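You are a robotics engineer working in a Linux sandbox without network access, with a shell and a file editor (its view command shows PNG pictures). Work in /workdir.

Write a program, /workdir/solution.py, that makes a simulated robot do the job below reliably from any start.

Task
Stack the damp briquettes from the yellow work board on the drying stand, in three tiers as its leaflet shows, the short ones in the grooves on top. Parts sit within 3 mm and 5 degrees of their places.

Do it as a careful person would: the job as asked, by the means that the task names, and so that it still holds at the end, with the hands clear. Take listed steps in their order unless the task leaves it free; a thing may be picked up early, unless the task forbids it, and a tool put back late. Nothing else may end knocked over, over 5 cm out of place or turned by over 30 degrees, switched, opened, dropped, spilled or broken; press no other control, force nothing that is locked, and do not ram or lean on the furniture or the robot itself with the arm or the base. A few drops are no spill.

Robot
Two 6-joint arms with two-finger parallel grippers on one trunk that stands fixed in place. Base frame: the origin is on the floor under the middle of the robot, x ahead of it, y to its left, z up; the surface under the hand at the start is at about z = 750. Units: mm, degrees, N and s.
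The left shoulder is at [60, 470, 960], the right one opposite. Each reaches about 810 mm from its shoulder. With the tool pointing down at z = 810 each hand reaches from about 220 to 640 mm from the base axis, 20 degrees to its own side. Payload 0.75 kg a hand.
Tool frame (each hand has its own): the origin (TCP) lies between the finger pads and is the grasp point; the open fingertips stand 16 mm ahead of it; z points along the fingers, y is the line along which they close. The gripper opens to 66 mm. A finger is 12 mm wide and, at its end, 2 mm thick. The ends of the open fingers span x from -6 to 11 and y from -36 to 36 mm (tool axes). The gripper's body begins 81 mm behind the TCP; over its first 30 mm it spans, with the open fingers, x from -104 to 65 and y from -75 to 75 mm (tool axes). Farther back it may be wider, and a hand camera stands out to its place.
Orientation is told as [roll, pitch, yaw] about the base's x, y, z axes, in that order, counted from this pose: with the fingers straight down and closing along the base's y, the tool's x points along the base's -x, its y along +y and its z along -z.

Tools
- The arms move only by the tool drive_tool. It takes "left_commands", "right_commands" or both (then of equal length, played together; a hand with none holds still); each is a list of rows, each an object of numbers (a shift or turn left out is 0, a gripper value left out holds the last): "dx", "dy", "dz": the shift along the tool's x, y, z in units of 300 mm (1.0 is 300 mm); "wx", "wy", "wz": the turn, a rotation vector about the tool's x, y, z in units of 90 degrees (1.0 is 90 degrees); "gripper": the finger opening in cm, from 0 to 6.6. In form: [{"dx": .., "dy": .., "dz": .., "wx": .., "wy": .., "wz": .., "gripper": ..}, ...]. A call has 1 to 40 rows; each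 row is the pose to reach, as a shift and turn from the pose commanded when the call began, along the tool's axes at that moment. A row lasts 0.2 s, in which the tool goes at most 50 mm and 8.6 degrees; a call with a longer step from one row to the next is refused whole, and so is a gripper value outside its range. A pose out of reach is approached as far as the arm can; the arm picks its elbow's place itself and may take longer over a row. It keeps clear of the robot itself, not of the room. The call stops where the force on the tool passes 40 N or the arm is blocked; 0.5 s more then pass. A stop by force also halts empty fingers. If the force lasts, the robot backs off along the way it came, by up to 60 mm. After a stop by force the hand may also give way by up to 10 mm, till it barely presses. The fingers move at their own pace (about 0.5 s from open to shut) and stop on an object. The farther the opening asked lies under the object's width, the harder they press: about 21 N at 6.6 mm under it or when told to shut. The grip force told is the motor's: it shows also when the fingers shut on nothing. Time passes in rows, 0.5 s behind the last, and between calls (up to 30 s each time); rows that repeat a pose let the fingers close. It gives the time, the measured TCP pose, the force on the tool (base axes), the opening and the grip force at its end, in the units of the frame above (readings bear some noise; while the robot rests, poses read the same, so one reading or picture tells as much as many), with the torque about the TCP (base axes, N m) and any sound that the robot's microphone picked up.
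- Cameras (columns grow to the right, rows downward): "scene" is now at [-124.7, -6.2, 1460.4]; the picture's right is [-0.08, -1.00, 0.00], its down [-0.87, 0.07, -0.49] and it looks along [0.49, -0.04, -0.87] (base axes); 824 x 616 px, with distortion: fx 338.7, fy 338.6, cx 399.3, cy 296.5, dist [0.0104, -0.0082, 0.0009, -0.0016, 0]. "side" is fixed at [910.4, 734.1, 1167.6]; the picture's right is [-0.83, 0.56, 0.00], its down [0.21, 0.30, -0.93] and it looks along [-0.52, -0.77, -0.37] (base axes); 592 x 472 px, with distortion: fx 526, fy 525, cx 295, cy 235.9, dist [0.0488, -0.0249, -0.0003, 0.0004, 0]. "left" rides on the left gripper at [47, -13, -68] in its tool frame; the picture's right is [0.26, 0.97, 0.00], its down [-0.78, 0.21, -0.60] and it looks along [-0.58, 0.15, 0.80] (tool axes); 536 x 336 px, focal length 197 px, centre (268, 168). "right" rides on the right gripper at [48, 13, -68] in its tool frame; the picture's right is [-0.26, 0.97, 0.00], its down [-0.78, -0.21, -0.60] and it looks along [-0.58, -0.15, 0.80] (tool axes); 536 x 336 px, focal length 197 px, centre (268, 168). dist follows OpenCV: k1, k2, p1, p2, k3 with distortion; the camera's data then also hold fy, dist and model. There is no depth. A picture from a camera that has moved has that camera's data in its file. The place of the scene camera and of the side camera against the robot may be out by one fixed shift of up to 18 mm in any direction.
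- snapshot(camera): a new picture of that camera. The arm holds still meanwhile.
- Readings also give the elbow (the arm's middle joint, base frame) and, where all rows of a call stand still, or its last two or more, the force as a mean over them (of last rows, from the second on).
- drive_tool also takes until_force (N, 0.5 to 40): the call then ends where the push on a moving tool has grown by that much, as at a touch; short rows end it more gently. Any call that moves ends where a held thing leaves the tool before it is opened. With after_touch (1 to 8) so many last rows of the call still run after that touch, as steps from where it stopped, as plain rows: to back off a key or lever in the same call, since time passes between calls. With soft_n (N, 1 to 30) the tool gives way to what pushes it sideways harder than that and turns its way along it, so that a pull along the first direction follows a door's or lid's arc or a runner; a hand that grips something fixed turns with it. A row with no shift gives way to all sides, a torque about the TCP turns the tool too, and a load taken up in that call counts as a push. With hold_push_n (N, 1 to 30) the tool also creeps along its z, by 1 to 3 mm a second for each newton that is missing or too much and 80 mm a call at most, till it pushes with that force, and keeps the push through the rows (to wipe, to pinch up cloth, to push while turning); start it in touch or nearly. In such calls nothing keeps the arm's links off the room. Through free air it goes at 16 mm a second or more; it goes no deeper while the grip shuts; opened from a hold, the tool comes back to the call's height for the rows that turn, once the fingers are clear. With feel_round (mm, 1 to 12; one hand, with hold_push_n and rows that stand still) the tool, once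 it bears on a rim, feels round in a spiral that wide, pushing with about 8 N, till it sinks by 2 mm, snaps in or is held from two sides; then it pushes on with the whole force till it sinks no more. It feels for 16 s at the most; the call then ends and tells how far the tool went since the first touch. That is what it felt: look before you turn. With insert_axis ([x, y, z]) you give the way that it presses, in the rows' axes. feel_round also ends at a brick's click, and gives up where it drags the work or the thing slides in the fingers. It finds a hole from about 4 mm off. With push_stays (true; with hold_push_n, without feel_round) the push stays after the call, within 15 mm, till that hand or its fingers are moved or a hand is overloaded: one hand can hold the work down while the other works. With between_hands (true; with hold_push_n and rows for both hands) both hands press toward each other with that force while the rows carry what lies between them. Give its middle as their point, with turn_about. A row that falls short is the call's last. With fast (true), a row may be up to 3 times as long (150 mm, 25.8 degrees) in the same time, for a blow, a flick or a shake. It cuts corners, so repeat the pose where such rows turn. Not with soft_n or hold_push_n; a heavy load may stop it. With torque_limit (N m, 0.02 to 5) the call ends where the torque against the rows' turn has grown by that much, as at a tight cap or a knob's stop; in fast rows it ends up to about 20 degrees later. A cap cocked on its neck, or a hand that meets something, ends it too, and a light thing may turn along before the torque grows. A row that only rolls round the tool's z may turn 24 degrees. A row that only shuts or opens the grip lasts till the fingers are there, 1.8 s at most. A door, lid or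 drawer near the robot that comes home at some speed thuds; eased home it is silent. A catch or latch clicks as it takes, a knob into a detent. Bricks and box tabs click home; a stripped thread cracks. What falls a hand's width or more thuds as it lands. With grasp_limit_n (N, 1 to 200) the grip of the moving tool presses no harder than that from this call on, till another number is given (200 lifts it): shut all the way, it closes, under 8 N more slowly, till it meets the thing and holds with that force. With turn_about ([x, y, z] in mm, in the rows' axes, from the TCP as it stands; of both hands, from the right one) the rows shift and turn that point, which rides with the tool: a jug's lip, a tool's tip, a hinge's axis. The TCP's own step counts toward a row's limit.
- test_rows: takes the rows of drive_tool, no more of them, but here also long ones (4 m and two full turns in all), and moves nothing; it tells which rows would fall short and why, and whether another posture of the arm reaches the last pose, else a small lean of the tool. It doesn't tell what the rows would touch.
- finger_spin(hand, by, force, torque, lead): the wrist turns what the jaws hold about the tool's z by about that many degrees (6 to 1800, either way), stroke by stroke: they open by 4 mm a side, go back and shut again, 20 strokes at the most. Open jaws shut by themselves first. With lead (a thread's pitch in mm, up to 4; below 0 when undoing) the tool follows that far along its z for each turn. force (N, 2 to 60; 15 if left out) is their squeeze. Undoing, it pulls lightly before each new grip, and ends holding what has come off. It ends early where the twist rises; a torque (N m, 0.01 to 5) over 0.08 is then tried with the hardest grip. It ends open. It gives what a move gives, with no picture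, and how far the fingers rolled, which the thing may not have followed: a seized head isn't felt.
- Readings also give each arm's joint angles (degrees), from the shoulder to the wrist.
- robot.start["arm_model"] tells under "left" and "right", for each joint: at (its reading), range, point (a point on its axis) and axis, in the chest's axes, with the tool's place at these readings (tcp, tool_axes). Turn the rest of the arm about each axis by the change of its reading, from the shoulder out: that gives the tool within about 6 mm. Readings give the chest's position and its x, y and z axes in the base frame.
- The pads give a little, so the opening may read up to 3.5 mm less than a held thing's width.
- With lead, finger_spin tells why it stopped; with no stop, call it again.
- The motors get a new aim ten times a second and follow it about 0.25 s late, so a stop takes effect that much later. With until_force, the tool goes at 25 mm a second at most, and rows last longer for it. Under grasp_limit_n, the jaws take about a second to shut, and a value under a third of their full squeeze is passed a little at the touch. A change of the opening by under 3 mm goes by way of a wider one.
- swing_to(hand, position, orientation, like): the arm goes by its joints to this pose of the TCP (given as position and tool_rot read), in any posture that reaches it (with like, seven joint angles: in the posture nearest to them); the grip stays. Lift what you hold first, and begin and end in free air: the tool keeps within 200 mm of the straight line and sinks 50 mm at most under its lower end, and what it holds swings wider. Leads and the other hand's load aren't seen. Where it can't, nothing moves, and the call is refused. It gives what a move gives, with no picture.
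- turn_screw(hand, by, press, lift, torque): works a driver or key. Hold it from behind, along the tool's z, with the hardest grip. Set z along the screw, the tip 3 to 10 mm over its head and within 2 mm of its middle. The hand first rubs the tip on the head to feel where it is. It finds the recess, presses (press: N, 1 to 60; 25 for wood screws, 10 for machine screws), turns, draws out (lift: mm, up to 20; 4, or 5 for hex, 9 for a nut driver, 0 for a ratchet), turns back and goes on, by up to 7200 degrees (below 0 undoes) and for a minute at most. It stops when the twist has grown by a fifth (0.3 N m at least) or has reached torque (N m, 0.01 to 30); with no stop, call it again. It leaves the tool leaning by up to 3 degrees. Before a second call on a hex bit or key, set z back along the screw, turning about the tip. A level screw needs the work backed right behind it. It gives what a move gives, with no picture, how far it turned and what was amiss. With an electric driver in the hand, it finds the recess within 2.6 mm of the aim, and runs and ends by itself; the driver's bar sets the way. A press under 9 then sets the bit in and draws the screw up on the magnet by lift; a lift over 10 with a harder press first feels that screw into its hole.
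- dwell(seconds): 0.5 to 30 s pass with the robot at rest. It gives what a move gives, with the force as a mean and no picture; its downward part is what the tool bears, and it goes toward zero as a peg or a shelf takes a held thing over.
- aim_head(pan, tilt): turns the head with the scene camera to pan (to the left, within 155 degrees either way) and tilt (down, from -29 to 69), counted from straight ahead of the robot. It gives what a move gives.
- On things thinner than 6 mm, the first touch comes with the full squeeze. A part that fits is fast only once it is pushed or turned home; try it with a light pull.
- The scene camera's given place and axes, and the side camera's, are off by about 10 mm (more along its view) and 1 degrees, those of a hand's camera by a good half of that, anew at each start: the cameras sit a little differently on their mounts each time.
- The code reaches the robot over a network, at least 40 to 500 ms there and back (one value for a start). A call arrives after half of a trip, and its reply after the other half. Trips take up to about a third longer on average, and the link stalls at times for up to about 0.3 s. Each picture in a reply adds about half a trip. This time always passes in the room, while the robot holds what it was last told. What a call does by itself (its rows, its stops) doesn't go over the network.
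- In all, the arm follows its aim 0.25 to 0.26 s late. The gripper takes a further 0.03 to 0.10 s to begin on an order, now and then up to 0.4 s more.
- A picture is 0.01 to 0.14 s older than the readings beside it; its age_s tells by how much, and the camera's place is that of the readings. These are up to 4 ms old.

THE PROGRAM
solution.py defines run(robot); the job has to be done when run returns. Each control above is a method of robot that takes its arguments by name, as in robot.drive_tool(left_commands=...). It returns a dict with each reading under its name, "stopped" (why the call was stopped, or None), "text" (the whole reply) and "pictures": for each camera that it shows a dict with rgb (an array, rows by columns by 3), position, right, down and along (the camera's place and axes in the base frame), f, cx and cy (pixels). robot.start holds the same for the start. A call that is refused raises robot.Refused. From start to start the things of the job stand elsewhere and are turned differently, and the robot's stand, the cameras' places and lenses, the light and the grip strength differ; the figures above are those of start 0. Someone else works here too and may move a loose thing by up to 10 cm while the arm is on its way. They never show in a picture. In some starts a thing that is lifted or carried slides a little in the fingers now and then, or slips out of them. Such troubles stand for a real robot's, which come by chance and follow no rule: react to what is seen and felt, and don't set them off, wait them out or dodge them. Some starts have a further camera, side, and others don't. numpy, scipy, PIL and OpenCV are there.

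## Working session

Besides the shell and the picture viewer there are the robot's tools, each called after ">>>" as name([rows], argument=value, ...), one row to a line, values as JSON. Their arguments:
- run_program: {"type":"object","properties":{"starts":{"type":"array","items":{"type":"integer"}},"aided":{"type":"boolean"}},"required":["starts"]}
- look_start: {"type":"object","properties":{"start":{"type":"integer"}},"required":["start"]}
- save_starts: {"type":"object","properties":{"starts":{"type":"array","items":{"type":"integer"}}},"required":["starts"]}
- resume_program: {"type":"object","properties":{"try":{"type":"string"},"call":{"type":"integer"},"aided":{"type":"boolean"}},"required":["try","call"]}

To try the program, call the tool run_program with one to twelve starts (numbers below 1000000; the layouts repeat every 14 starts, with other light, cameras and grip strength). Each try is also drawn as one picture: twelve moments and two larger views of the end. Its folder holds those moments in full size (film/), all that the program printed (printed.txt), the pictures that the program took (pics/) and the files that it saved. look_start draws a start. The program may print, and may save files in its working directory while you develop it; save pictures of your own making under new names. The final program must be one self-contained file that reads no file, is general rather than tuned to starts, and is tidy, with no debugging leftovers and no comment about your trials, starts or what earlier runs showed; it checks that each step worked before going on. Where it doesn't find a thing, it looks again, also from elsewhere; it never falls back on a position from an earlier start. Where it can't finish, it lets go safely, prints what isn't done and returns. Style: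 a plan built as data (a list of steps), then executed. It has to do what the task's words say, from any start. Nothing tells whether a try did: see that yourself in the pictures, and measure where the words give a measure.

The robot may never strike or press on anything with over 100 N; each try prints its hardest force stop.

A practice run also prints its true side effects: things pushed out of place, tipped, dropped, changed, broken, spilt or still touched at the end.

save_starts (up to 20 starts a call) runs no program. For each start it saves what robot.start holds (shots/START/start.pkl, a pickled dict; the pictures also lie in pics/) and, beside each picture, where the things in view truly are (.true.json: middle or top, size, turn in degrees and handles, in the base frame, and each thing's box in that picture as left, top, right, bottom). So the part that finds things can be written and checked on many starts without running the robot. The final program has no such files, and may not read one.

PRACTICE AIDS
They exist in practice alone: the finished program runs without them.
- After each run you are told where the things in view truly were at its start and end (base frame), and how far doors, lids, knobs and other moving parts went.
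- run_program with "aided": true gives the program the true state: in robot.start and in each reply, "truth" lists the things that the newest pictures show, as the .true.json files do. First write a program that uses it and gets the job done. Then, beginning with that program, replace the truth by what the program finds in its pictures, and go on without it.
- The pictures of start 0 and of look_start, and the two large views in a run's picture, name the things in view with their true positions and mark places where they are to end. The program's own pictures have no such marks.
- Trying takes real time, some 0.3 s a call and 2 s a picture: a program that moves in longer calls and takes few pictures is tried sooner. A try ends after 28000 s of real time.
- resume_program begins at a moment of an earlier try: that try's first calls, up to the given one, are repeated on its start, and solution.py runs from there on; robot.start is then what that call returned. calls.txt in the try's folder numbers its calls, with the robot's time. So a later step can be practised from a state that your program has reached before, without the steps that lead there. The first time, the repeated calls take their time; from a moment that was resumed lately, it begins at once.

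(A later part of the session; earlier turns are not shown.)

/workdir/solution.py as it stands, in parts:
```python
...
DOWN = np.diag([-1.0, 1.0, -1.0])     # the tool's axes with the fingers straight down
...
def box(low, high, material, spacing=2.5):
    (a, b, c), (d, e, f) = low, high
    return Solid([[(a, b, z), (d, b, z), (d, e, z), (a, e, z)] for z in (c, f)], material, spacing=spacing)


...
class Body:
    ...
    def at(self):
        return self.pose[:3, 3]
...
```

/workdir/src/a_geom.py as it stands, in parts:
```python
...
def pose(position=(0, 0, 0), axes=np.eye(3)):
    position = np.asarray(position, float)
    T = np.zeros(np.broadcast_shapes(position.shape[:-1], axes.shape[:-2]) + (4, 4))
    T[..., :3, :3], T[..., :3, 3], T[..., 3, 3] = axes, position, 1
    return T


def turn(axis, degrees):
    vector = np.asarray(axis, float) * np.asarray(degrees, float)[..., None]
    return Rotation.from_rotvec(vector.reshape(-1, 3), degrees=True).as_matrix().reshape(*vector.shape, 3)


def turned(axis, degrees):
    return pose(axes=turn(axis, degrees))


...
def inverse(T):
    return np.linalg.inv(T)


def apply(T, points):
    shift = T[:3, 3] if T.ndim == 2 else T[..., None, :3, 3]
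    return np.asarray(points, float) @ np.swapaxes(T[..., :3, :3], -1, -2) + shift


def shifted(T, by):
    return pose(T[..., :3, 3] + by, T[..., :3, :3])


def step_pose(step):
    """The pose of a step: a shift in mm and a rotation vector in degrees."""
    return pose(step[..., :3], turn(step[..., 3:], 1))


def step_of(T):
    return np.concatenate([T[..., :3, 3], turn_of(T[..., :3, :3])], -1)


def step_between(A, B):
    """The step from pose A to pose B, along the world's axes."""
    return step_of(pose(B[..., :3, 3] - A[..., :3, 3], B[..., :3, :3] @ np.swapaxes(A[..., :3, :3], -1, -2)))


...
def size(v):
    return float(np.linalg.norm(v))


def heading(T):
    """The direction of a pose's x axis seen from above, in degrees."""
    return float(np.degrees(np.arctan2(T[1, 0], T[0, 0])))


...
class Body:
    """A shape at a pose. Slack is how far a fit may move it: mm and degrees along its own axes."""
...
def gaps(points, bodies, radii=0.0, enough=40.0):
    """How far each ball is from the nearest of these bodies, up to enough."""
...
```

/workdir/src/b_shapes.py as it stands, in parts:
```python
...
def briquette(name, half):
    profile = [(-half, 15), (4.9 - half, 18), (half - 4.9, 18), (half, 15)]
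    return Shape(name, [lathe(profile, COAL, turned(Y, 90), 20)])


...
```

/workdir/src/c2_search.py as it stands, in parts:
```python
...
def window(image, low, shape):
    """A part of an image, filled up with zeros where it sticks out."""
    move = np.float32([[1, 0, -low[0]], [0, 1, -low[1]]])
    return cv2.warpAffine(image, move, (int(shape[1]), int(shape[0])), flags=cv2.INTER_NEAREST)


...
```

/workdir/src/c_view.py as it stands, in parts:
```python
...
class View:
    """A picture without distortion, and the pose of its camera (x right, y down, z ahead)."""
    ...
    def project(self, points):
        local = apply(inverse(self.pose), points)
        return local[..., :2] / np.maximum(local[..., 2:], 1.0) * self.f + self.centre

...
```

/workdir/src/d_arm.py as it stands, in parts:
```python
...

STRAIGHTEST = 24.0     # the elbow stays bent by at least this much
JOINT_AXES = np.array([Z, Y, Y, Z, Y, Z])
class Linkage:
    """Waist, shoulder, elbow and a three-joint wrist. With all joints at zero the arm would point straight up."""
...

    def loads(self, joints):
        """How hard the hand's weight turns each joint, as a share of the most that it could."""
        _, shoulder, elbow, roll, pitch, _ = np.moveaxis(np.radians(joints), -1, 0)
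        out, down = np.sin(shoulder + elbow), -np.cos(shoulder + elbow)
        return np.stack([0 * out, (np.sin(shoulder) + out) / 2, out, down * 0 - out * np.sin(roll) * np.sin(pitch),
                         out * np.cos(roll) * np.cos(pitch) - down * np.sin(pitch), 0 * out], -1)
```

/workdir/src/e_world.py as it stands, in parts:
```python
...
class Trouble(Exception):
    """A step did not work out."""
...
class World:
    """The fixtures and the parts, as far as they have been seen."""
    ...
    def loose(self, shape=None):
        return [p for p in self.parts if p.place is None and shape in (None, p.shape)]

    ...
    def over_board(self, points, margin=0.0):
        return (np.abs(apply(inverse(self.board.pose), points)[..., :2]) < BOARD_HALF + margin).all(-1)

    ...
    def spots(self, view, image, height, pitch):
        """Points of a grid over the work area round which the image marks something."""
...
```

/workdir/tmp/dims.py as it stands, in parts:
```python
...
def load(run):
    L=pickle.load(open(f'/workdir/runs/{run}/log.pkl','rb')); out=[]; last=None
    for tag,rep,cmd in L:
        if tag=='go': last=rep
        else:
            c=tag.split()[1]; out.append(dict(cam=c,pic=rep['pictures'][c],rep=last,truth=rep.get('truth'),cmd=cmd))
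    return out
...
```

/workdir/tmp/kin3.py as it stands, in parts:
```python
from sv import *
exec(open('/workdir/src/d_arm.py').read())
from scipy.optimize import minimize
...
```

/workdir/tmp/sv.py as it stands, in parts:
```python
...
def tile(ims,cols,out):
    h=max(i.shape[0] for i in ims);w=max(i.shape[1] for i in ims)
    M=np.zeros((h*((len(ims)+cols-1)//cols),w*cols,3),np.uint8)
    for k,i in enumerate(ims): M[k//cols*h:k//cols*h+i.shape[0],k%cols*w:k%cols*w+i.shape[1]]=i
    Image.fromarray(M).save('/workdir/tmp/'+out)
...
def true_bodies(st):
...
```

```bash
cd /workdir && python3 - <<'EOF'
s=open('src/d_arm.py').read()
a=s.index('    def loads(')
s=s[:a]+'''    @staticmethod
    def loads(joints):
        """How hard gravity turns each joint, as a share of the most that it could."""
        _, shoulder, elbow, roll, pitch, _ = np.moveaxis(np.radians(joints), -1, 0)
        out, up = np.sin(shoulder + elbow), np.cos(shoulder + elbow)
        return np.stack([0 * out, (np.sin(shoulder) + out) / 2, out, -out * np.sin(roll) * np.sin(pitch),
                         out * np.cos(roll) * np.cos(pitch) + up * np.sin(pitch), 0 * out], -1)

    def divide(self, corners, mm, degrees):
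        """Postures from the first to the last of these, in steps of the tool no longer than that."""
        path = [corners[0]]
        for a, b in zip(corners[:-1], corners[1:]):
            tools = self.forward(np.linspace(a, b, 9))
            steps = np.linalg.norm(step_between(tools[:-1], tools[1:]).reshape(-1, 2, 3), axis=-1)
            path += list(np.linspace(a, b, 2 + int(8 * (steps / (mm, degrees)).max()))[1:])
        return np.array(path)


class Calibration:
    """Where the tool truly is in the world for given joint readings, learnt from pictures by a Kalman filter."""

    SPREAD = np.array([0.7, 0.7, 0.5, 1.6, 1.8, 2.6,       # the joints' zeros
                       0.0, 0.3, 0.9, 1.1, 1.0, 0.0,       # how far they give under load
                       15., 15., 6.0, 0.5, 0.5, 1.0,       # the robot against the world frame, about MIDDLE
                       0.8, 0.8, 0.8, 0.3, 0.3, 0.3,       # the tool against the wrist
                       0.9, 0.9, 0.9, 0.2, 0.2, 0.2])      # the rest, which holds only nearby
    MIDDLE = pose((400, 0, BOARD_TOP))

    def __init__(self, linkage):
        self.linkage, self.errors, self.doubt = linkage, np.zeros(30), np.diag(self.SPREAD ** 2)

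    def split(self, errors):
        zeros, give, base, hand, rest = np.split(errors, 5, -1)
        return zeros, give, self.MIDDLE @ step_pose(base) @ inverse(self.MIDDLE), step_pose(hand + rest)

    def links(self, joints, errors=None):
        zeros, give, base, hand = self.split(self.errors if errors is None else errors)
        links = [base @ T for T in self.linkage.links(joints + zeros + give * self.linkage.loads(joints))]
        return links[:-1] + [links[-1] @ hand]

    def forward(self, joints, errors=None):
        return self.links(joints, errors)[-1]

    def solve(self, T):
        zeros, give, base, hand = self.split(self.errors)
        bent = self.linkage.solve(inverse(base) @ T @ inverse(hand), STRAIGHTEST + zeros[2] + give[2]) - zeros
        return bent - give * self.linkage.loads(bent - give * self.linkage.loads(bent))

    def rates(self, joints):
        """How the tool steps along its own axes for a unit of each error."""
        nudged = self.forward(joints, self.errors + np.eye(30) * 1e-3)
        return step_of(inverse(self.forward(joints)) @ nudged).T / 1e-3

    def tool_doubt(self, joints):
        rates = self.rates(joints)
        return rates @ self.doubt @ rates.T

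    def correct(self, joints, step, doubt_left):
        """Take in that the tool was seen that step away from where it was believed to be."""
        before = self.tool_doubt(joints)
        gain = self.doubt @ self.rates(joints).T @ inverse(before)
        self.errors = self.errors + gain @ step
        self.doubt = self.doubt - gain @ (before - doubt_left) @ gain.T

    def age(self, mm):
        """The tool has gone so far, and what held nearby fades."""
        keep = np.r_[np.ones(24), np.full(6, np.exp(-mm / 300))]
        fresh = 1 - keep ** 2 + np.r_[np.zeros(24), np.full(6, 0.05)]
        self.errors, self.doubt = self.errors * keep, self.doubt * np.outer(keep, keep) + np.diag(fresh * self.SPREAD ** 2)


# ---------------------------------------------------------------- driving an arm

ROW_KEYS, ROW_UNITS = ("dx", "dy", "dz", "wx", "wy", "wz"), np.array([300, 300, 300, 90, 90, 90])
OPEN = 66.0


class Arm:
    """One arm, with its camera and what it holds. Friction is met by aiming each joint past its goal."""

    def __init__(self, robot, name):
        self.robot, self.name = robot, name
        self.linkage = Linkage(robot.start, name)
        self.calibration = Calibration(self.linkage)
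        self.lags = np.array([[-0.1, 0.3, 0.0, -0.2, -0.25, -0.2],      # reading less aim, after turning forward
                              [0.1, 1.7, 0.9, 0.2, 0.3, 0.2]])          # and after turning back
        self.held = self.in_hand = self.joints = None
        self.read(robot.start)
        self.aim = self.linkage.forward(self.joints)
        self.mount = inverse(self.aim) @ View(robot.start["pictures"][name]).pose

    @property
    def tool(self):
        return self.calibration.forward(self.joints)

    def fingers(self):
        return [Body(FINGERS[side], self.tool @ pose(Y * side * self.width / 2)) for side in (-1, 1)]

    def read(self, reply):
        axes = Rotation.from_euler("xyz", reply[self.name + "_tool_rot"], degrees=True).as_matrix() @ DOWN
        reading = pose(reply[self.name + "_position"], axes)
        if self.joints is not None:
            step = step_between(self.linkage.forward(self.joints), reading)
            self.calibration.age(size(step[:3]) + 3 * size(step[3:]))
        self.joints, self.width = self.linkage.solve(reading), reply[self.name + "_gripper_width"]
        if self.held is not None:
            self.held.pose = self.tool @ self.in_hand

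    def send(self, aims, opening=None, **options):
        """Run through these poses, given as the robot would read them. Tells why it was stopped, if it was."""
        rows = [dict(zip(ROW_KEYS, map(float, step / ROW_UNITS))) for step in step_of(inverse(self.aim) @ aims)]
        if opening is not None:
            rows[0]["gripper"] = min(opening, OPEN) / 10
        reply = self.robot.drive_tool(**{self.name + "_commands": rows}, **options)
        self.aim = aims[-1]
        self.read(reply)
        return reply["stopped"]

    def take_aim(self):
        """Make the pose that the robot commands known again. Only for free air."""
        self.aim = self.linkage.forward(self.joints - self.lags.mean(0))
        angles = Rotation.from_matrix(self.aim[:3, :3] @ DOWN).as_euler("xyz", degrees=True)
        self.read(self.robot.swing_to(hand=self.name, position=self.aim[:3, 3].tolist(), orientation=angles.tolist()))

    def follow(self, aims, opening=None, **options):
        """Run through these aims for the joints. After a stop, rise clear and give up."""
        aims = self.linkage.divide([self.linkage.solve(self.aim), *aims], 46, 8)[1:]
        for part in np.array_split(aims, 1 + len(aims) // 21):
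            stopped = self.send(self.linkage.forward(part), opening, **options)
            if stopped:
                self.aim = self.linkage.forward(self.joints)
                self.send(shifted(self.aim, np.outer([25, 50], Z)))
                self.take_aim()
                raise Trouble(f"the {self.name} arm was stopped: {stopped}")

    def drive(self, path, opening=None, free=True):
        """Lead the joints through these postures. In free air, learn how far they lag behind their aims."""
        steps = np.diff([self.joints, *path], axis=0)
        sense, aims = np.zeros(6), []
        for joints, step in zip(path, steps):
            sense = np.where(np.abs(step) > 0.01, np.sign(step), sense)
            aims.append(joints - self.lags.mean(0) - sense * (self.lags[0] - self.lags[1]) / 2)
        self.follow(aims + aims[-1:], opening)
        if free:
            surprise = (self.joints - path[-1]) * np.abs(sense)
            shared = np.minimum(np.abs(steps).sum(0) / 40, 0.5)
            self.lags += surprise * np.where([sense > 0, sense < 0], 0.9, shared)
            self.lags[0], self.lags[1] = np.minimum(self.lags[0], self.lags[1]), np.maximum(self.lags[0], self.lags[1])

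    def travel(self, corners, opening=None):
        """Go through these postures, easing off at the end."""
        path = self.linkage.divide([self.joints, *corners], 32, 6.5)
        self.drive([*path[1:-1], *(path[-1] + (path[-2] - path[-1]) * share for share in (0.35, 0.08, 0))], opening)

    def glide(self, T, pace=10.0, free=True):
        """Go to a pose in a straight line, pace mm a row."""
        here = self.tool
        step = step_of(inverse(here) @ T)
        rows = 1 + int(max(size(step[:3]), 3 * size(step[3:])) / pace)
        shares = np.r_[np.arange(1, rows), rows - 0.25, rows] / rows
        self.drive(self.calibration.solve(here @ step_pose(np.outer(shares, step))), free=free)

    def settle(self, T, tolerance, tries=4):
        """Trim the pose till it is within the tolerance of T, sparing the joints with most friction."""
        for _ in range(tries):
            miss = step_between(self.tool, T) / tolerance
            if np.abs(miss).max() <= 1:
                return
            ease = np.array([1.0, 0.4, 0.4, 1.0, 1.0, 1.0])
            nudged = self.calibration.forward(self.joints + np.diag(ease) * 1e-3)
            rates = (step_between(self.tool, nudged) / 1e-3 / tolerance).T
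            change = ease * np.linalg.solve(rates.T @ rates + 0.5 * np.eye(6), rates.T @ miss)
            self.drive([self.joints + np.where(np.abs(change) > 0.025, change, 0)])

    def grip(self, opening, force=200):
        """Move the fingers, with the joints left at ease."""
        self.follow([self.joints - self.lags.mean(0)] * 5, opening, grasp_limit_n=force)

    def snapshot(self):
        view = View(self.robot.snapshot(camera=self.name)["pictures"][self.name])
        view.pose = self.tool @ self.mount
        return view
'''
open('src/d_arm.py','w').write(s)
EOF
cat > src/f_plan.py <<'EOF'
# ---------------------------------------------------------------- ways to hold a part

Grip = namedtuple("Grip", "pose width cost")     # the tool's pose in the part's frame, and the width between the pads
PITCHES = range(-60, 61, 15)


def grip_pose(point, axes, depth):
    """The tool with the middle line of its fingers through a point, which lies depth ahead of the TCP."""
    return pose(point, axes @ DOWN) @ pose((-3.8, 0, -depth))


def side_grips(shifts, cost=0.0):
    return [Grip(grip_pose(X * shift, turn(Y, pitch), depth), 2 * RADIUS,
                 cost + (pitch / 50) ** 2 + (shift / 15) ** 2 + (depth > 5))
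            for shift in shifts for pitch in PITCHES for depth in (5, 10)]


GRIPS = {LONG: side_grips((-15, 0, 15)),
         SHORT: [Grip(grip_pose(0 * X, turn(Z, 90), 6), 52, 0)] + side_grips((0,), 2),
         RAIL: [Grip(grip_pose((shift, 0, 52), turn(Y, pitch), 3), 14, (pitch / 50) ** 2 + (shift / 35) ** 2)
                for shift in (-NOTCH_PITCH, 0, NOTCH_PITCH) for pitch in PITCHES]}
ROLLS = np.array([0, -12, 12, -24, 24, -36, 36])
TURNS = np.array([turned(Z, flip) @ turned(X, roll) for roll in ROLLS for flip in (0, 180)])
TURN_COSTS = np.repeat((ROLLS / 25) ** 2, 2)       # turns leave a briquette as it is; only the first two a rail
PICK_ROOM, RELEASE_ROOM = 13.0, 7.0                # how much wider than the part the fingers open

# ---------------------------------------------------------------- keeping clear of things

FINGER_POINTS = np.vstack([np.linspace(s.corners[:4], s.corners[4:], 5).reshape(-1, 3) for s in FINGERS[1].solids])
HAND_BALLS = np.array([(x, y, -101, 27) for x in (-80, -40, 0, 42) for y in (-52, 0, 52)]
                      + [(0, 0, -150, 55), (-60, 0, -140, 45), (55, 0, -80, 35)])


def finger_points(tools, opening):
    points = FINGER_POINTS + Y * opening / 2
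    return apply(tools, np.vstack([points, points * (1, -1, 1)]))


def arm_balls(arm, joints):
    """Middles and radii of balls that cover the gripper's body and the arm, for each posture."""
    shoulder, elbow, wrist, _, _, tool = arm.calibration.links(joints)
    limbs = [np.linspace(a[:, :3, 3], b[:, :3, 3], 7, axis=1)[:, 1:] for a, b in ((shoulder, elbow), (elbow, wrist))]
    return np.concatenate([apply(tool, HAND_BALLS[:, :3]), *limbs], 1), np.r_[HAND_BALLS[:, 3], np.full(12, 48)]


def least_gaps(points, bodies, radii=0.0):
    """For each row of points, the least gap."""
    radii = np.broadcast_to(radii, points.shape[:2]).ravel()
    return gaps(points.reshape(-1, 3), bodies, radii, enough=25.0).reshape(points.shape[:2]).min(1)


def strain(arm, joints):
    """How awkward postures are: endless beyond the joints' ranges."""
    _, _, elbow, roll, pitch, spin = np.moveaxis(joints, -1, 0)
    inside = ((joints > arm.linkage.low + 8) & (joints < arm.linkage.high - 8)).all(-1)
    cost = (np.maximum(58 - elbow, 0) / 18) ** 2 + (np.maximum(35 - pitch, 0) / 12) ** 2
    cost += (roll / 70) ** 2 + (spin / 150) ** 2
    return np.where(inside & (elbow > STRAIGHTEST + 3) & (pitch > 14) & (np.abs(roll) < 110), cost, np.inf)


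def crowding(arm, tool, opening, bodies):
    """How cramped it is to come to a pose along the fingers. Loose briquettes may be nudged, nothing else."""
    tools = tool @ pose(np.outer([0, -12, -30, -60], Z))
    middles, radii = arm_balls(arm, arm.calibration.solve(tools))
    soft = [b for b in bodies if b.shape in (LONG, SHORT) and b.place is None]
    points = finger_points(tools, opening)
    hard_gap = least_gaps(points, [b for b in bodies if b not in soft]).min()
    soft_gap, body_gap = least_gaps(points, soft).min(), least_gaps(middles, bodies, radii).min()
    if hard_gap < 1 or soft_gap < -6 or body_gap < 0:
        return np.inf
    return 0.6 * max(4 - min(hard_gap, soft_gap), 0) + max(10 - body_gap, 0) / 10


def route(arm, goal, bodies, opening, margin=14.0):
    """Postures that lead clear of everything to the goal posture, as low as may be."""
    def raised(joints, height):
        return arm.calibration.solve(shifted(arm.calibration.forward(joints), height * Z)) if height else joints

    best, best_lack = None, 6.0
    for up, down in sorted(itertools.product((0, 30, 60, 100, 150, 210), repeat=2), key=sum):
        corners = [arm.joints, raised(arm.joints, up), raised(goal, down), goal]
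        path = arm.linkage.divide(corners, 18, 6)
        tools = arm.calibration.forward(path)
        points = finger_points(tools, opening)
        if arm.held is not None:
            points = np.concatenate([points, apply(tools @ arm.in_hand, arm.held.shape.probes)], 1)
        middles, radii = arm_balls(arm, path)
        gap = np.minimum(least_gaps(points, bodies), least_gaps(middles, bodies, radii))
        gone = np.r_[0, np.linalg.norm(np.diff(points, axis=0), axis=-1).max(1).cumsum()]
        lack = (np.minimum(margin, np.minimum(gap[0] + gone / 8, gap[-1] + (gone[-1] - gone) / 8)) - gap).max()
        if lack < 1.5:
            return corners[1:]
        if lack < best_lack:
            best, best_lack = corners[1:], lack
    if best is None:
        raise Trouble(f"the {arm.name} arm has no free way")
    return best


# ---------------------------------------------------------------- choosing part, hand, grip and stopovers

Hold = namedtuple("Hold", "arm grip turn target")     # the tool is at the target's pose @ turn @ grip.pose
STOPOVER_COST = 4.0


class Options:
    """What it costs to have each hand, with each grip, at each of some resting poses."""

    def __init__(self, targets, ways, turns, room, bodies):
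        self.targets, self.ways, self.room, self.bodies = targets, ways, room, bodies
        poses = np.array([t.pose for t in targets]).reshape(-1, 1, 1, 4, 4)
        self.tools = poses @ TURNS[:turns] @ np.array([grip.pose for _, grip in ways])[:, None]
        self.cost = np.empty(self.tools.shape[:3])
        for arm in {arm for arm, _ in ways}:
            own = np.array([a is arm for a, _ in ways])
            self.cost[:, own] = strain(arm, arm.calibration.solve(self.tools[:, own]))
        self.cost += TURN_COSTS[:turns] + np.array([grip.cost / 2 for _, grip in ways])[:, None]
        self.checked, self.best = set(), self.cost.min(2)

    def hold(self, target, way):
        return Hold(*self.ways[way], TURNS[self.cost[target, way].argmin()], self.targets[target])

    def confirm(self, target, way):
        """Add what it costs to get the hand in there. True if that changed nothing."""
        index = target, way, self.cost[target, way].argmin()
        if index in self.checked:
            return True
        arm, grip = self.ways[way]
        others = [b for b in self.bodies if b is not self.targets[target]]
        extra = crowding(arm, self.tools[index], grip.width + self.room, others)
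        self.checked.add(index)
        self.cost[index] += extra
        self.best[target, way] = self.cost[target, way].min()
        return extra == 0


def cheapest_chain(sources, spots, places):
    """The holds of the cheapest way from a source to a place, with up to two stopovers, and its cost."""
    for _ in range(3000):
        to_go, onward = [places.best.min(0)], []
        for _ in range(2 if spots.targets else 0):
            onward.append((spots.best + to_go[-1]).min(1) + STOPOVER_COST)
            to_go.append(np.minimum(to_go[-1], (spots.best + onward[-1][:, None]).min(0)))
        totals = sources.best + to_go[-1]
        if not np.isfinite(totals.min()):
            break
        source, way = np.unravel_index(totals.argmin(), totals.shape)
        chain = [(sources, source, way)]
        for level in reversed(range(len(onward))):
            if to_go[level + 1][way] < to_go[level][way]:
                spot = (spots.best[:, way] + onward[level]).argmin()
                chain.append((spots, spot, way))
                way = (spots.best[spot] + to_go[level]).argmin()
                chain.append((spots, spot, way))
        chain.append((places, places.best[:, way].argmin(), way))
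        if all([options.confirm(target, way) for options, target, way in chain]):
            return [options.hold(target, way) for options, target, way in chain], totals.min()
    return None, np.inf


def free_spots(world, shape, bodies):
    """Poses on the board where a part may be set down for a while."""
    grid = np.mgrid[-BOARD_HALF[0] + 30:BOARD_HALF[0]:36, -BOARD_HALF[1] + 30:BOARD_HALF[1]:40, 0:1].reshape(3, -1).T
    lift = pose(Z * (0 if shape is RAIL else RADIUS))
    poses = (world.board.pose @ pose(grid)[:, None] @ turned(Z, np.arange(0, 180, 30)) @ lift).reshape(-1, 4, 4)
    poses = poses[world.over_board(apply(poses, shape.corners), -8).all(1)]
    poses = poses[least_gaps(apply(poses, shape.probes[::3]), [b for b in bodies if b.shape not in (BOARD, TABLE)]) > 18]
    return [Body(shape, T) for T in poses[::1 + len(poses) // 300]]


def plan_transfer(world, arms, parts, places):
    """The holds by which one of these parts gets to one of these places. A held part is planned from the hand."""
    shape, holder = parts[0].shape, next((arm for arm in arms if arm.held is parts[0]), None)
    bodies = [b for b in world.bodies if holder is None or b is not holder.held]
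    ways = [(arm, grip) for arm in arms for grip in GRIPS[shape]]
    if holder is not None:
        ways.append((holder, Grip(inverse(holder.in_hand), holder.width, 0)))
    sources = Options(parts, ways, len(TURNS) if shape is not RAIL else 2, PICK_ROOM, bodies)
    if holder is not None:
        sources.best[0] = np.r_[np.full(len(ways) - 1, np.inf), 0]
        sources.checked.update((0, len(ways) - 1, k) for k in range(len(TURNS)))
    bodies = [b for b in bodies if len(parts) > 1 or b is not parts[0]]
    places = Options(places, ways, len(TURNS) if shape is not RAIL else 2, RELEASE_ROOM, bodies)
    chain, cost = cheapest_chain(sources, Options([], ways, 2, PICK_ROOM, bodies), places)
    if cost > STOPOVER_COST + 2:
        chain, cost = cheapest_chain(sources, Options(free_spots(world, shape, bodies), ways, 2, PICK_ROOM, bodies), places)
    if chain is None:
        raise Trouble(f"no hand can bring a {shape.name} to its place")
    return chain
EOF
cat > tmp/sv.py.new <<'EOF'
EOF
rm tmp/sv.py.new; sed -i "s/for m in ('a_geom','b_shapes','c_view','c2_search','e_world')/for m in ('a_geom','b_shapes','c_view','c2_search','d_arm','e_world','f_plan')/" tmp/sv.py
cat > tmp/p1.py <<'EOF'
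import sys
from sv import *
P=pickle.load(open('surveys.pkl','rb'))
import os
if not os.path.exists('worlds.pkl'):
    W={}
    for st in range(14):
        w=World(View(P[st])); TB=true_bodies(st); to_true=TB[0].pose@inverse(w.stand.pose)
        W[st]=[(b.shape.name,to_true@b.pose) for b in w.clutter+[p for p in w.parts if p.shape is SHORT]]
    pickle.dump(W,open('worlds.pkl','wb'))
W=pickle.load(open('worlds.pkl','rb')); SH={s.name:s for s in (SHORT,LEAFLET,BIN)}
class R: pass
def places(shape,T,xs,ys,z,a):
    return [Body(shape,T@pose((x,y,z),turn(Z,a))) for x in xs for y in ys]
for st in map(int,sys.argv[1:]):
    r=R(); r.start=pickle.load(open(f'../shots/{st}/start.pkl','rb')); arms=[Arm(r,h) for h in('left','right')]
    TB=true_bodies(st); w=World.__new__(World); w.stand,w.board,w.table=TB[:3]; w.platform=Body(PLATFORM,pose())
    w.parts=TB[3:]+[Body(SHORT,T) for n,T in W[st] if 'short' in n]; w.clutter=[Body(SH[n],T) for n,T in W[st] if 'short' not in n]
    S=w.stand.pose; plan=[]
    for k in range(3):
        plan.append(places(LONG,S,(-81,-27,27,81),(0,),45.5+56*k,90))
        if k<2: plan.append(places(RAIL,S,(0,),(-28,28),28+56*k,0))
    plan.append(places(SHORT,S,(-54,0,54),(0,),45.5+112+22.3,90))
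    out='%d:'%st; t0=time.time(); tm=0
    for pl in plan:
        while pl:
            parts=w.loose(pl[0].shape)
            if not parts: out+=' none'; break
            t=time.time()
            try: ch=plan_transfer(w,arms,parts,pl)
            except Trouble as e: out+=' FAIL(%s %s)'%(pl[0].shape.name[:4],[p.at[:2].round().tolist() for p in parts]); parts[0].pose=pl[0].pose; parts[0].place=1; pl.pop(0); continue
            tm=max(tm,time.time()-t)
            def d(h):
                T=h.target.pose@h.turn@h.grip.pose; q=h.arm.calibration.solve(T)
                return '%s%.0f/e%.0f'%(h.arm.name[0],np.degrees(np.arccos(min(1,-T[2,2]))),q[2])
            if len(ch)>2: out+=' [%s %s]'%(ch[0].target.at[:2].round().astype(int),'>'.join(d(h) for h in ch))
            else: out+=' '+d(ch[0])+'>'+d(ch[1])[1:]
            p=ch[0].target; p.pose=ch[-1].target.pose; p.place=1; pl.remove(ch[-1].target)
        out+=' |'
    print(out,'%.0fs max %.1f'%(time.time()-t0,tm),flush=True)
EOF
cd tmp && export OMP_NUM_THREADS=1 OPENBLAS_NUM_THREADS=1 && python3 p1.py 0 3 4 9
```

```text
0: l0/e108>0/e101 l0/e119>0/e90 l15/e123>15/e68 l0/e95>0/e63 | l0/e63>0/e87 l0/e49>0/e78 | l0/e81>0/e98 l0/e64>0/e87 r15/e84>15/e50 r15/e94>19/e45 | l30/e47>30/e58 FAIL(rail [[641.0, -24.0]]) | r15/e56>19/e60 r15/e120>28/e34 r19/e51>19/e38 [[ 274 -111] r15/e103>r15/e49>l30/e48>l32/e82] | r0/e105>24/e53 r12/e78>36/e53 [[ 516 -196] r32/e80>r30/e39>l0/e36>l0/e86] | 7s max 2.2
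3: l0/e112>0/e109 l0/e84>0/e100 l0/e68>0/e89 l0/e123>0/e77 | l0/e74>0/e98 l0/e62>0/e89 | l15/e104>15/e115 r15/e93>19/e47 l15/e138>15/e106 l12/e32>0/e86 | l15/e58>15/e104 l30/e49>30/e104 | r15/e60>28/e58 l46/e43>45/e67 [[386 -61] r15/e74>r15/e102>l15/e44>l15/e110] FAIL(long [[665.0, -75.0]]) | r0/e119>36/e52 r12/e67>36/e30 [[ 518 -149] r19/e49>r15/e88>l0/e31>l0/e94] | 8s max 2.7
4: l0/e93>0/e71 l0/e79>0/e58 r15/e52>15/e51 l15/e107>15/e56 | l30/e45>30/e68 l30/e40>30/e92 | l0/e62>0/e68 r15/e69>19/e62 l12/e57>0/e54 r15/e96>19/e44 | FAIL(rail [[617.0, 59.0], [664.0, 59.0]]) FAIL(rail [[664.0, 59.0]]) | r15/e83>19/e57 l24/e52>0/e63 FAIL(long [[654.0, -161.0], [739.0, -181.0]]) FAIL(long [[739.0, -181.0]]) | r0/e94>24/e45 r12/e61>36/e45 FAIL(shor [[616.0, -245.0]]) | 3s max 0.7
9: r0/e112>0/e75 l0/e106>0/e80 r0/e103>0/e60 l0/e95>0/e65 | l15/e49>15/e76 l30/e50>30/e79 | l0/e68>0/e77 r0/e80>0/e73 l0/e83>0/e62 r15/e101>15/e66 | l30/e31>30/e86 l45/e40>45/e97 | l0/e48>0/e72 r30/e46>30/e69 l0/e125>0/e56 FAIL(long [[615.0, -14.0]]) | r0/e64>0/e56 r12/e94>12/e53 [[ 255 -344] r18/e128>r15/e96>r0/e107>r24/e50] | 3s max 0.7
```

```bash
cd /workdir
cat > tmp/p2.py <<'EOF'
import sys
exec(open('p1.py').read().split("for st in map")[0])
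def setup(st):
    r=R(); r.start=pickle.load(open(f'../shots/{st}/start.pkl','rb')); arms=[Arm(r,h) for h in('left','right')]
    TB=true_bodies(st); w=World.__new__(World); w.stand,w.board,w.table=TB[:3]; w.platform=Body(PLATFORM,pose())
    w.parts=TB[3:]+[Body(SHORT,T) for n,T in W[st] if 'short' in n]; w.clutter=[Body(SH[n],T) for n,T in W[st] if 'short' not in n]
    return w,arms
if __name__=='__main__':
  for st in range(14):
    w,arms=setup(st)
    for p in w.parts:
        if p.at[0]<585 or p.shape is RAIL: continue
        ways=[(a,g) for a in arms for g in GRIPS[p.shape]]
        o=Options([p],ways,14,13,[b for b in w.bodies if b.place is None and b.shape is not RAIL])
        idx=np.argwhere(np.isfinite(o.cost)); c0=o.cost.min(); best=(np.inf,); why={}
        for i in sorted(map(tuple,idx),key=lambda i:o.cost[i])[:60]:
            a,g=ways[i[1]]; T=o.tools[i]; ex=crowding(a,T,g.width+13,[b for b in o.bodies if b is not p])
            if np.isinf(ex):
                for b in o.bodies:
                    if b is not p and np.isinf(crowding(a,T,g.width+13,[b])): why[b.shape.name[:5]]=why.get(b.shape.name[:5],0)+1
            best=min(best,(o.cost[i]+ex,a.name,int(ROLLS[i[2]//2]),round(float(a.calibration.solve(T)[2]))))
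        print(st,p.shape.name[:5],p.at.round(),round(heading(p.pose)),'n',len(idx),'%.1f'%c0,'best %.1f'%best[0],best[1:],why)
EOF
cd tmp && export OMP_NUM_THREADS=1 OPENBLAS_NUM_THREADS=1 && python3 p2.py
```

```text
1 long  [ 604. -111.  776.] -90 n 123 1.5 best inf () {'board': 45, 'leafl': 47, 'short': 30, 'table': 6}
1 long  [604. 329. 776.] -92 n 290 0.5 best 0.9 ('left', 0, 43) {'board': 21, 'bin': 32, 'long ': 5}
1 long  [ 712. -149.  768.] 172 n 0 inf best inf () {}
2 long  [ 652. -209.  768.] 5 n 133 0.6 best 2.7 ('right', 0, 51) {'leafl': 29, 'short': 46, 'table': 30, 'long ': 21, 'board': 15}
3 long  [665. -75. 768.] -31 n 0 inf best inf () {}
4 long  [598. 279. 776.] 91 n 275 0.4 best 1.4 ('left', 0, 45) {'board': 19, 'bin': 37, 'long ': 8}
4 long  [ 654. -161.  776.] -90 n 76 2.2 best inf () {'board': 60, 'leafl': 34, 'short': 25, 'table': 9, 'long ': 11}
4 long  [654. 279. 776.] -92 n 157 1.3 best inf () {'board': 47, 'long ': 36, 'bin': 44, 'table': 2}
4 long  [ 739. -181.  768.] -60 n 0 inf best inf () {}
4 short [ 616. -245.  776.] 4 n 68 1.4 best 2.8 ('right', -12, 41) {'board': 39, 'leafl': 30, 'short': 25, 'long ': 38, 'table': 4}
5 long  [ 680. -165.  768.] -127 n 43 2.1 best inf () {'board': 22, 'leafl': 39, 'table': 31, 'long ': 7}
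7 long  [610. 213. 768.] 92 n 205 0.7 best inf () {'board': 60, 'table': 28, 'long ': 16, 'bin': 7}
7 long  [ 622. -166.  772.] 6 n 151 0.5 best 1.4 ('right', 0, 50) {'leafl': 29, 'short': 17, 'board': 5, 'long ': 6, 'table': 1}
7 long  [629. -65. 768.] -79 n 11 4.1 best inf () {'table': 11, 'long ': 6, 'short': 6, 'board': 5, 'leafl': 5}
9 long  [615. -14. 768.] -80 n 0 inf best inf () {}
9 long  [ 658. -224.  768.] -2 n 130 0.8 best 0.8 ('right', 0, 46) {'table': 24, 'short': 29, 'board': 15, 'leafl': 9}
10 long  [ 670. -163.  768.] 65 n 61 2.1 best inf () {'leafl': 60, 'table': 54, 'board': 20}
11 long  [679. -72. 768.] 166 n 0 inf best inf () {}
12 long  [604. 279. 776.] -92 n 267 0.5 best 2.3 ('left', 12, 55) {'board': 24, 'bin': 38, 'long ': 9}
12 long  [ 692. -159.  768.] -117 n 19 3.2 best inf () {'leafl': 10, 'short': 17, 'board': 15, 'table': 18, 'long ': 7}
13 long  [ 621. -174.  772.] -151 n 139 0.3 best 1.2 ('right', -12, 56) {'leafl': 34, 'short': 16, 'long ': 18, 'board': 3, 'table': 2}
```

```bash
cd /workdir/tmp && export OMP_NUM_THREADS=1 OPENBLAS_NUM_THREADS=1 && cat > g1.py <<'EOF'
from sv import *
import glob
def wire(im,v,T,corners,k,o,col):
    p=(v.project(apply(T,corners))+.5-o)*k
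    cv2.polylines(im,[cv2.convexHull(p.astype(np.int32))],True,col,1,cv2.LINE_AA)
ims=[]
for st,cam,h in ((0,'side','left'),(0,'scene','right'),(0,'scene','left'),(3,'scene','right'),(5,'scene','left'),(0,'side','right')):
    s=pickle.load(open(f'../shots/{st}/start.pkl','rb'))
    v=View(s['pictures'][cam]); 
    class R: start=s
    a=Arm(R,h); T=a.tool; c=v.project(apply(T,[0,0,-85])); r=int(150*v.f[0]/size(T[:3,3]-v.pose[:3,3])); o=(c-r).astype(int); k=400/(2*r)
    im=cv2.resize(window(np.clip(255*(v.rgb/255)**.55,0,255).astype(np.uint8),o,(2*r,2*r)),(400,400),interpolation=cv2.INTER_CUBIC)
    for lo,hi,col in(((-35,-75,-111),(35,75,-81),(0,255,0)),((-104,-22,-125),(-35,22,-85),(255,255,0)),((-30,-25,-200),(30,25,-111),(0,255,255))):
        wire(im,v,T,box(lo,hi,0,1e4).corners,k,o,col)
    for f in a.fingers():
        for so in f.shape.solids: wire(im,v,f.pose,so.corners,k,o,(255,0,255))
    ims.append(im)
tile(ims,3,'m1.png')
EOF
python3 g1.py
```

```text
(no output)
```

View /workdir/tmp/m1.png

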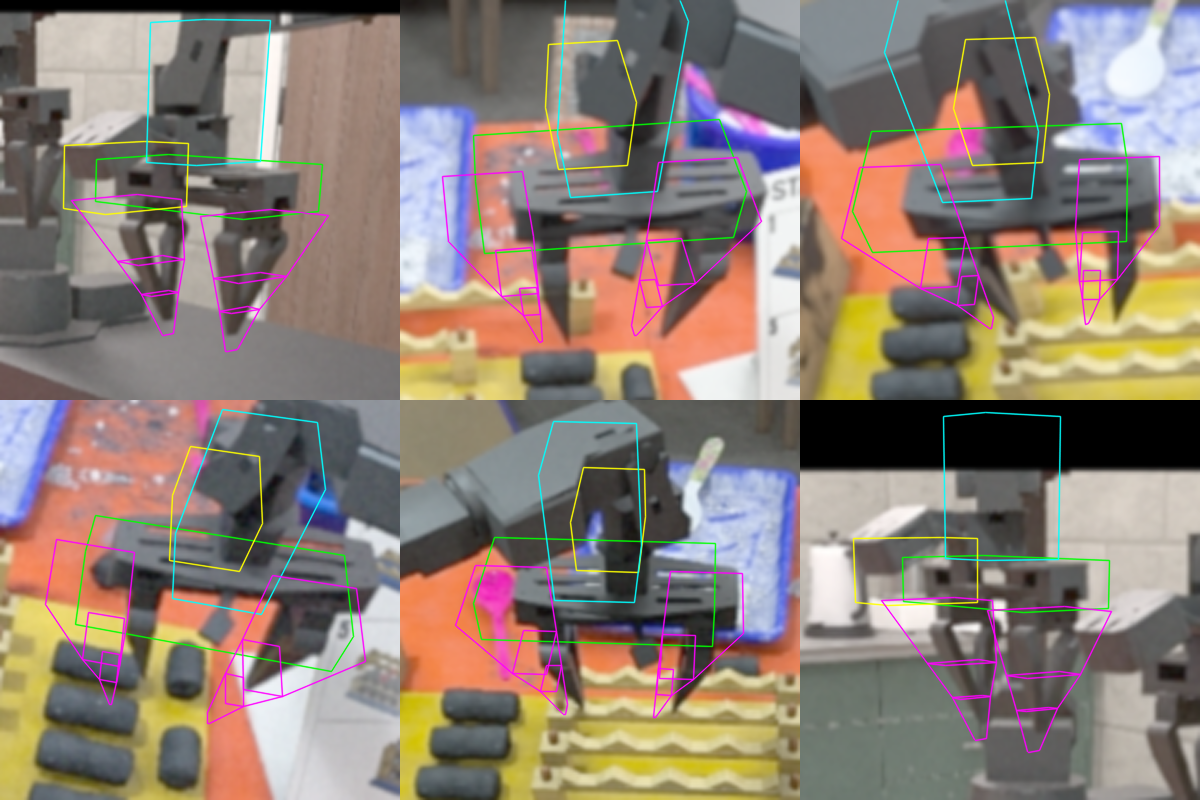

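```bash
cd /workdir && python3 - <<'EOF'
s=open('src/f_plan.py').read()
a=s.index('Grip = '); b=s.index('def finger_points')
s=s[:a]+'''Grip = namedtuple("Grip", "pose opening cost")     # the tool's pose in the part's frame, and the opening to come with
PITCHES = range(-60, 61, 15)
RELEASE_ROOM = 8.0                                 # how far the fingers open to let go


def grip_pose(point, axes, ahead):
    """The tool with the middle line of its fingers through a point, which lies so far ahead of the TCP."""
    return pose(point, axes @ DOWN) @ pose((-3.8, 0, -ahead))


def side_grips(shifts, cost=0.0):
    """Grips round a briquette. The shallower ones let the hand lean farther sideways."""
    return [Grip(grip_pose(X * shift, turn(Y, pitch), ahead), opening, cost + (pitch / 50) ** 2 + (shift / 15) ** 2 + extra)
            for shift in shifts for pitch in PITCHES for ahead, opening, extra in ((5, 48, 0), (9, 45, 1), (13, 42, 4))]


GRIPS = {LONG: side_grips((-15, 0, 15)),
         SHORT: [Grip(grip_pose(0 * X, turn(Z, 90), 6), OPEN, 0)] + side_grips((0,), 3),
         RAIL: [Grip(grip_pose((shift, 0, 52), turn(Y, pitch), 3), 32, (pitch / 50) ** 2 + (shift / 35) ** 2)
                for shift in (-NOTCH_PITCH, 0, NOTCH_PITCH) for pitch in PITCHES]}
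ROLLS = np.array([0, -12, 12, -24, 24, -33, 33, -41, 41, -48, 48])
TURNS = np.array([turned(Z, flip) @ turned(X, roll) for roll in ROLLS for flip in (0, 180)])
TURN_COSTS = np.repeat((ROLLS / 25) ** 2, 2)       # turns leave a briquette as it is; only the first two a rail

# ---------------------------------------------------------------- keeping clear of things

FINGER_POINTS = np.vstack([np.linspace(s.corners[:4], s.corners[4:], 5).reshape(-1, 3) for s in FINGERS[1].solids[:2]]
                          + [[(x, y, z) for x in (-25, 22) for y in (10, 34) for z in (-55, -75)]])
HAND_BALLS = np.array([(x, y, -96, 19) for x in (-16, 16) for y in (-58, -29, 0, 29, 58)]
                      + [(-83, 0, -108, 29), (-50, 0, -112, 25), (52, 0, -75, 26), (0, 0, -135, 36), (0, 0, -180, 42)])


'''+s[b:]
s=s.replace("np.linspace(a[:, :3, 3], b[:, :3, 3], 7, axis=1)","np.linspace(a[:, :3, 3], b[:, :3, 3], 9, axis=1)").replace("np.full(12, 48)","np.full(16, 36)")
a=s.index('def crowding'); b=s.index('def route')
s=s[:a]+'''def crowding(arm, tool, opening, bodies):
    """How cramped it is to come to a pose along the fingers. These may graze the ground and nudge a loose briquette."""
    tools = tool @ pose(np.outer([0, -12, -30, -60], Z))
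    middles, radii = arm_balls(arm, arm.calibration.solve(tools))
    body_gap = least_gaps(middles, bodies, radii).min()
    points, cost = finger_points(tools, opening), max(14 - body_gap, 0) / 5
    ground = [b for b in bodies if b.shape in (BOARD, TABLE)]
    soft = [b for b in bodies if b.shape in (LONG, SHORT) and b.place is None]
    for group, least in ((ground, -1.5), (soft, -6), ([b for b in bodies if b not in ground + soft], 1)):
        gap = least_gaps(points, group).min()
        cost += 0.6 * max(4 - gap, 0) if gap > least and body_gap > 4 else np.inf
    return cost


'''+s[b:]
s=s.replace('''    def __init__(self, targets, ways, turns, room, bodies):
        self.targets, self.ways, self.room, self.bodies = targets, ways, room, bodies
        poses = np.array([t.pose for t in targets]).reshape(-1, 1, 1, 4, 4)
        self.tools = poses @ TURNS[:turns] @ np.array([grip.pose for _, grip in ways])[:, None]
''','''    def __init__(self, targets, ways, turns, bodies, narrower=0.0):
        self.targets, self.ways, self.bodies, self.narrower = targets, ways, bodies, narrower
        grips = TURNS[:turns] @ np.array([grip.pose for _, grip in ways])[:, None]
        self.tools = np.array([t.pose for t in targets]).reshape(-1, 1, 1, 4, 4) @ grips
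''')
s=s.replace('''        self.checked, self.best = set(), self.cost.min(2)''','''        if turns > 2:
            tips = np.array([finger_points(turned_grips, grip.opening) for turned_grips, (_, grip) in zip(grips, ways)])
            self.cost[:, tips[..., 2].min(-1) < -RADIUS - 1.5] = np.inf
        self.checked, self.best = set(), self.cost.min(2)''')
s=s.replace("grip.width + self.room","grip.opening - self.narrower").replace("Grip(inverse(holder.in_hand), holder.width, 0)","Grip(inverse(holder.in_hand), holder.width + RELEASE_ROOM, 0)")
s=s.replace("else 2, PICK_ROOM, bodies)","else 2, bodies)").replace("else 2, RELEASE_ROOM, bodies)","else 2, bodies)").replace("2, PICK_ROOM, bodies)","2, bodies)")
s=s.replace(", bodies, narrower=0.0):",", bodies):").replace("self.bodies, self.narrower = targets, ways, bodies, narrower","self.bodies = targets, ways, bodies").replace("grip.opening - self.narrower","grip.opening")
open('src/f_plan.py','w').write(s)
s=open('src/d_arm.py').read().replace("STRAIGHTEST = 24.0","STRAIGHTEST = 16.0"); open('src/d_arm.py','w').write(s)
s=open('tmp/p2.py').read().replace("ways,14,13,","ways,len(TURNS),").replace("g.width+13","g.opening").replace("[:60]","[:150]").replace("round(float(a.calibration.solve(T)[2]))","round(float(a.calibration.solve(T)[2])),g.opening")
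open('tmp/p2.py','w').write(s)
EOF
cd tmp && export OMP_NUM_THREADS=1 OPENBLAS_NUM_THREADS=1 && python3 p2.py
```

```text
1 long  [ 604. -111.  776.] -90 n 134 1.9 best 3.4 ('right', -24, 48, 42) {'leafl': 76, 'short': 44, 'board': 6, 'table': 8, 'long ': 8}
1 long  [604. 329. 776.] -92 n 358 0.5 best 0.9 ('left', 0, 43, 48) {'bin': 71, 'long ': 20, 'board': 3, 'table': 5}
1 long  [ 712. -149.  768.] 172 n 0 inf best inf () {}
2 long  [ 652. -209.  768.] 5 n 163 0.6 best 4.0 ('right', -12, 41, 45) {'short': 106, 'leafl': 54, 'board': 42, 'long ': 38, 'table': 16}
3 long  [665. -75. 768.] -31 n 0 inf best inf () {}
4 long  [598. 279. 776.] 91 n 337 0.4 best 1.4 ('left', 0, 45, 48) {'bin': 86, 'long ': 32, 'board': 10, 'table': 15}
4 long  [ 654. -161.  776.] -90 n 80 2.6 best 4.3 ('right', -24, 39, 42) {'leafl': 42, 'short': 31, 'long ': 9}
4 long  [654. 279. 776.] -92 n 174 1.7 best 3.7 ('left', 12, 34, 45) {'long ': 69, 'bin': 80}
4 long  [ 739. -181.  768.] -60 n 0 inf best inf () {}
4 short [ 616. -245.  776.] 4 n 79 1.9 best 3.3 ('right', -12, 41, 45) {'leafl': 44, 'short': 29, 'long ': 12}
5 long  [ 680. -165.  768.] -127 n 66 2.1 best 5.6 ('right', -24, 42, 42) {'leafl': 56, 'board': 35, 'table': 23, 'long ': 6}
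7 long  [610. 213. 768.] 92 n 244 0.7 best 3.9 ('left', 12, 51, 45) {'board': 82, 'bin': 20, 'long ': 16, 'table': 11}
7 long  [ 622. -166.  772.] 6 n 186 0.5 best 1.2 ('right', 0, 50, 48) {'leafl': 48, 'short': 72, 'board': 22, 'long ': 28, 'table': 16}
7 long  [629. -65. 768.] -79 n 20 5.6 best 7.4 ('right', -33, 40, 42) {'leafl': 8, 'long ': 5, 'short': 16, 'board': 3}
9 long  [615. -14. 768.] -80 n 2 8.3 best 11.8 ('right', -41, 46, 42) {'board': 1}
9 long  [ 658. -224.  768.] -2 n 166 0.8 best 0.8 ('right', 0, 46, 48) {'short': 83, 'board': 55, 'leafl': 21, 'long ': 22, 'table': 33}
10 long  [ 670. -163.  768.] 65 n 75 2.1 best 9.1 ('right', -41, 42, 42) {'leafl': 73, 'table': 16, 'board': 3}
11 long  [679. -72. 768.] 166 n 0 inf best inf () {}
12 long  [604. 279. 776.] -92 n 316 0.5 best 1.7 ('left', 12, 55, 45) {'bin': 87, 'long ': 24, 'board': 4, 'table': 7}
12 long  [ 692. -159.  768.] -117 n 23 3.3 best 5.0 ('right', -24, 42, 42) {'leafl': 13, 'board': 8, 'short': 7, 'table': 3, 'long ': 4}
13 long  [ 621. -174.  772.] -151 n 153 0.3 best 1.0 ('right', -12, 56, 48) {'leafl': 78, 'short': 54, 'long ': 28, 'board': 3}
```

```bash
cd /workdir && python3 - <<'EOF'
s=open('src/f_plan.py').read()
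s=s.replace('''    _, _, elbow, roll, pitch, spin = np.moveaxis(joints, -1, 0)
    inside = ((joints > arm.linkage.low + 8) & (joints < arm.linkage.high - 8)).all(-1)
    cost = (np.maximum(58 - elbow, 0) / 18) ** 2 + (np.maximum(35 - pitch, 0) / 12) ** 2
    cost += (roll / 70) ** 2 + (spin / 150) ** 2
    return np.where(inside & (elbow > STRAIGHTEST + 3) & (pitch > 14) & (np.abs(roll) < 110), cost, np.inf)''',
'''    _, _, elbow, roll, pitch, spin = np.moveaxis(joints, -1, 0)
    spare = np.minimum(joints - arm.linkage.low, arm.linkage.high - joints).min(-1)
    cost = (np.maximum(58 - elbow, 0) / 18) ** 2 + (np.maximum(35 - pitch, 0) / 12) ** 2
    cost += (np.maximum(8 - spare, 0) / 4) ** 2 + (roll / 70) ** 2 + (spin / 150) ** 2
    return np.where((spare > 1) & (elbow > STRAIGHTEST + 3) & (pitch > 14) & (np.abs(roll) < 110), cost, np.inf)''')
open('src/f_plan.py','w').write(s)
EOF
cd tmp && export OMP_NUM_THREADS=1 OPENBLAS_NUM_THREADS=1 && python3 p2.py | awk '$1==1||$1==3||$1==4||$1==9||$1==10||$1==11' | cut -c1-170
```

```text
1 long  [ 604. -111.  776.] -90 n 205 1.9 best 3.4 ('right', -24, 48, 42) {'leafl': 97, 'short': 60, 'table': 25, 'board': 18}
1 long  [604. 329. 776.] -92 n 462 0.5 best 0.9 ('left', 0, 43, 48) {'bin': 72, 'long ': 20, 'board': 4, 'table': 6}
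1 long  [ 712. -149.  768.] 172 n 39 5.7 best inf () {'long ': 39, 'short': 17, 'board': 20, 'table': 12, 'leafl': 13}
3 long  [665. -75. 768.] -31 n 20 7.7 best 11.4 ('right', 33, 31, 42) {'leafl': 10, 'short': 8, 'board': 2, 'long ': 4}
4 long  [598. 279. 776.] 91 n 447 0.4 best 1.4 ('left', 0, 45, 48) {'bin': 88, 'long ': 34, 'board': 10, 'table': 15}
4 long  [ 654. -161.  776.] -90 n 130 2.6 best 4.3 ('right', -24, 39, 42) {'leafl': 74, 'short': 48, 'long ': 14, 'board': 5, 'table': 7}
4 long  [654. 279. 776.] -92 n 224 1.7 best 3.7 ('left', 12, 34, 45) {'long ': 49, 'bin': 87}
4 long  [ 739. -181.  768.] -60 n 5 11.8 best inf () {'long ': 2, 'short': 5, 'leafl': 3}
4 short [ 616. -245.  776.] 4 n 109 1.9 best 3.3 ('right', -12, 41, 45) {'leafl': 71, 'short': 29, 'long ': 12}
9 long  [615. -14. 768.] -80 n 43 6.9 best 8.7 ('right', -33, 36, 42) {'board': 27, 'table': 1, 'long ': 1}
9 long  [ 658. -224.  768.] -2 n 222 0.8 best 0.8 ('right', 0, 46, 48) {'short': 73, 'board': 44, 'leafl': 24, 'long ': 16, 'table': 22}
10 long  [ 670. -163.  768.] 65 n 153 2.1 best 9.1 ('right', -41, 42, 42) {'leafl': 147, 'table': 51, 'board': 3}
11 long  [679. -72. 768.] 166 n 12 8.4 best inf () {'leafl': 10, 'long ': 4, 'board': 4, 'short': 7}
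```

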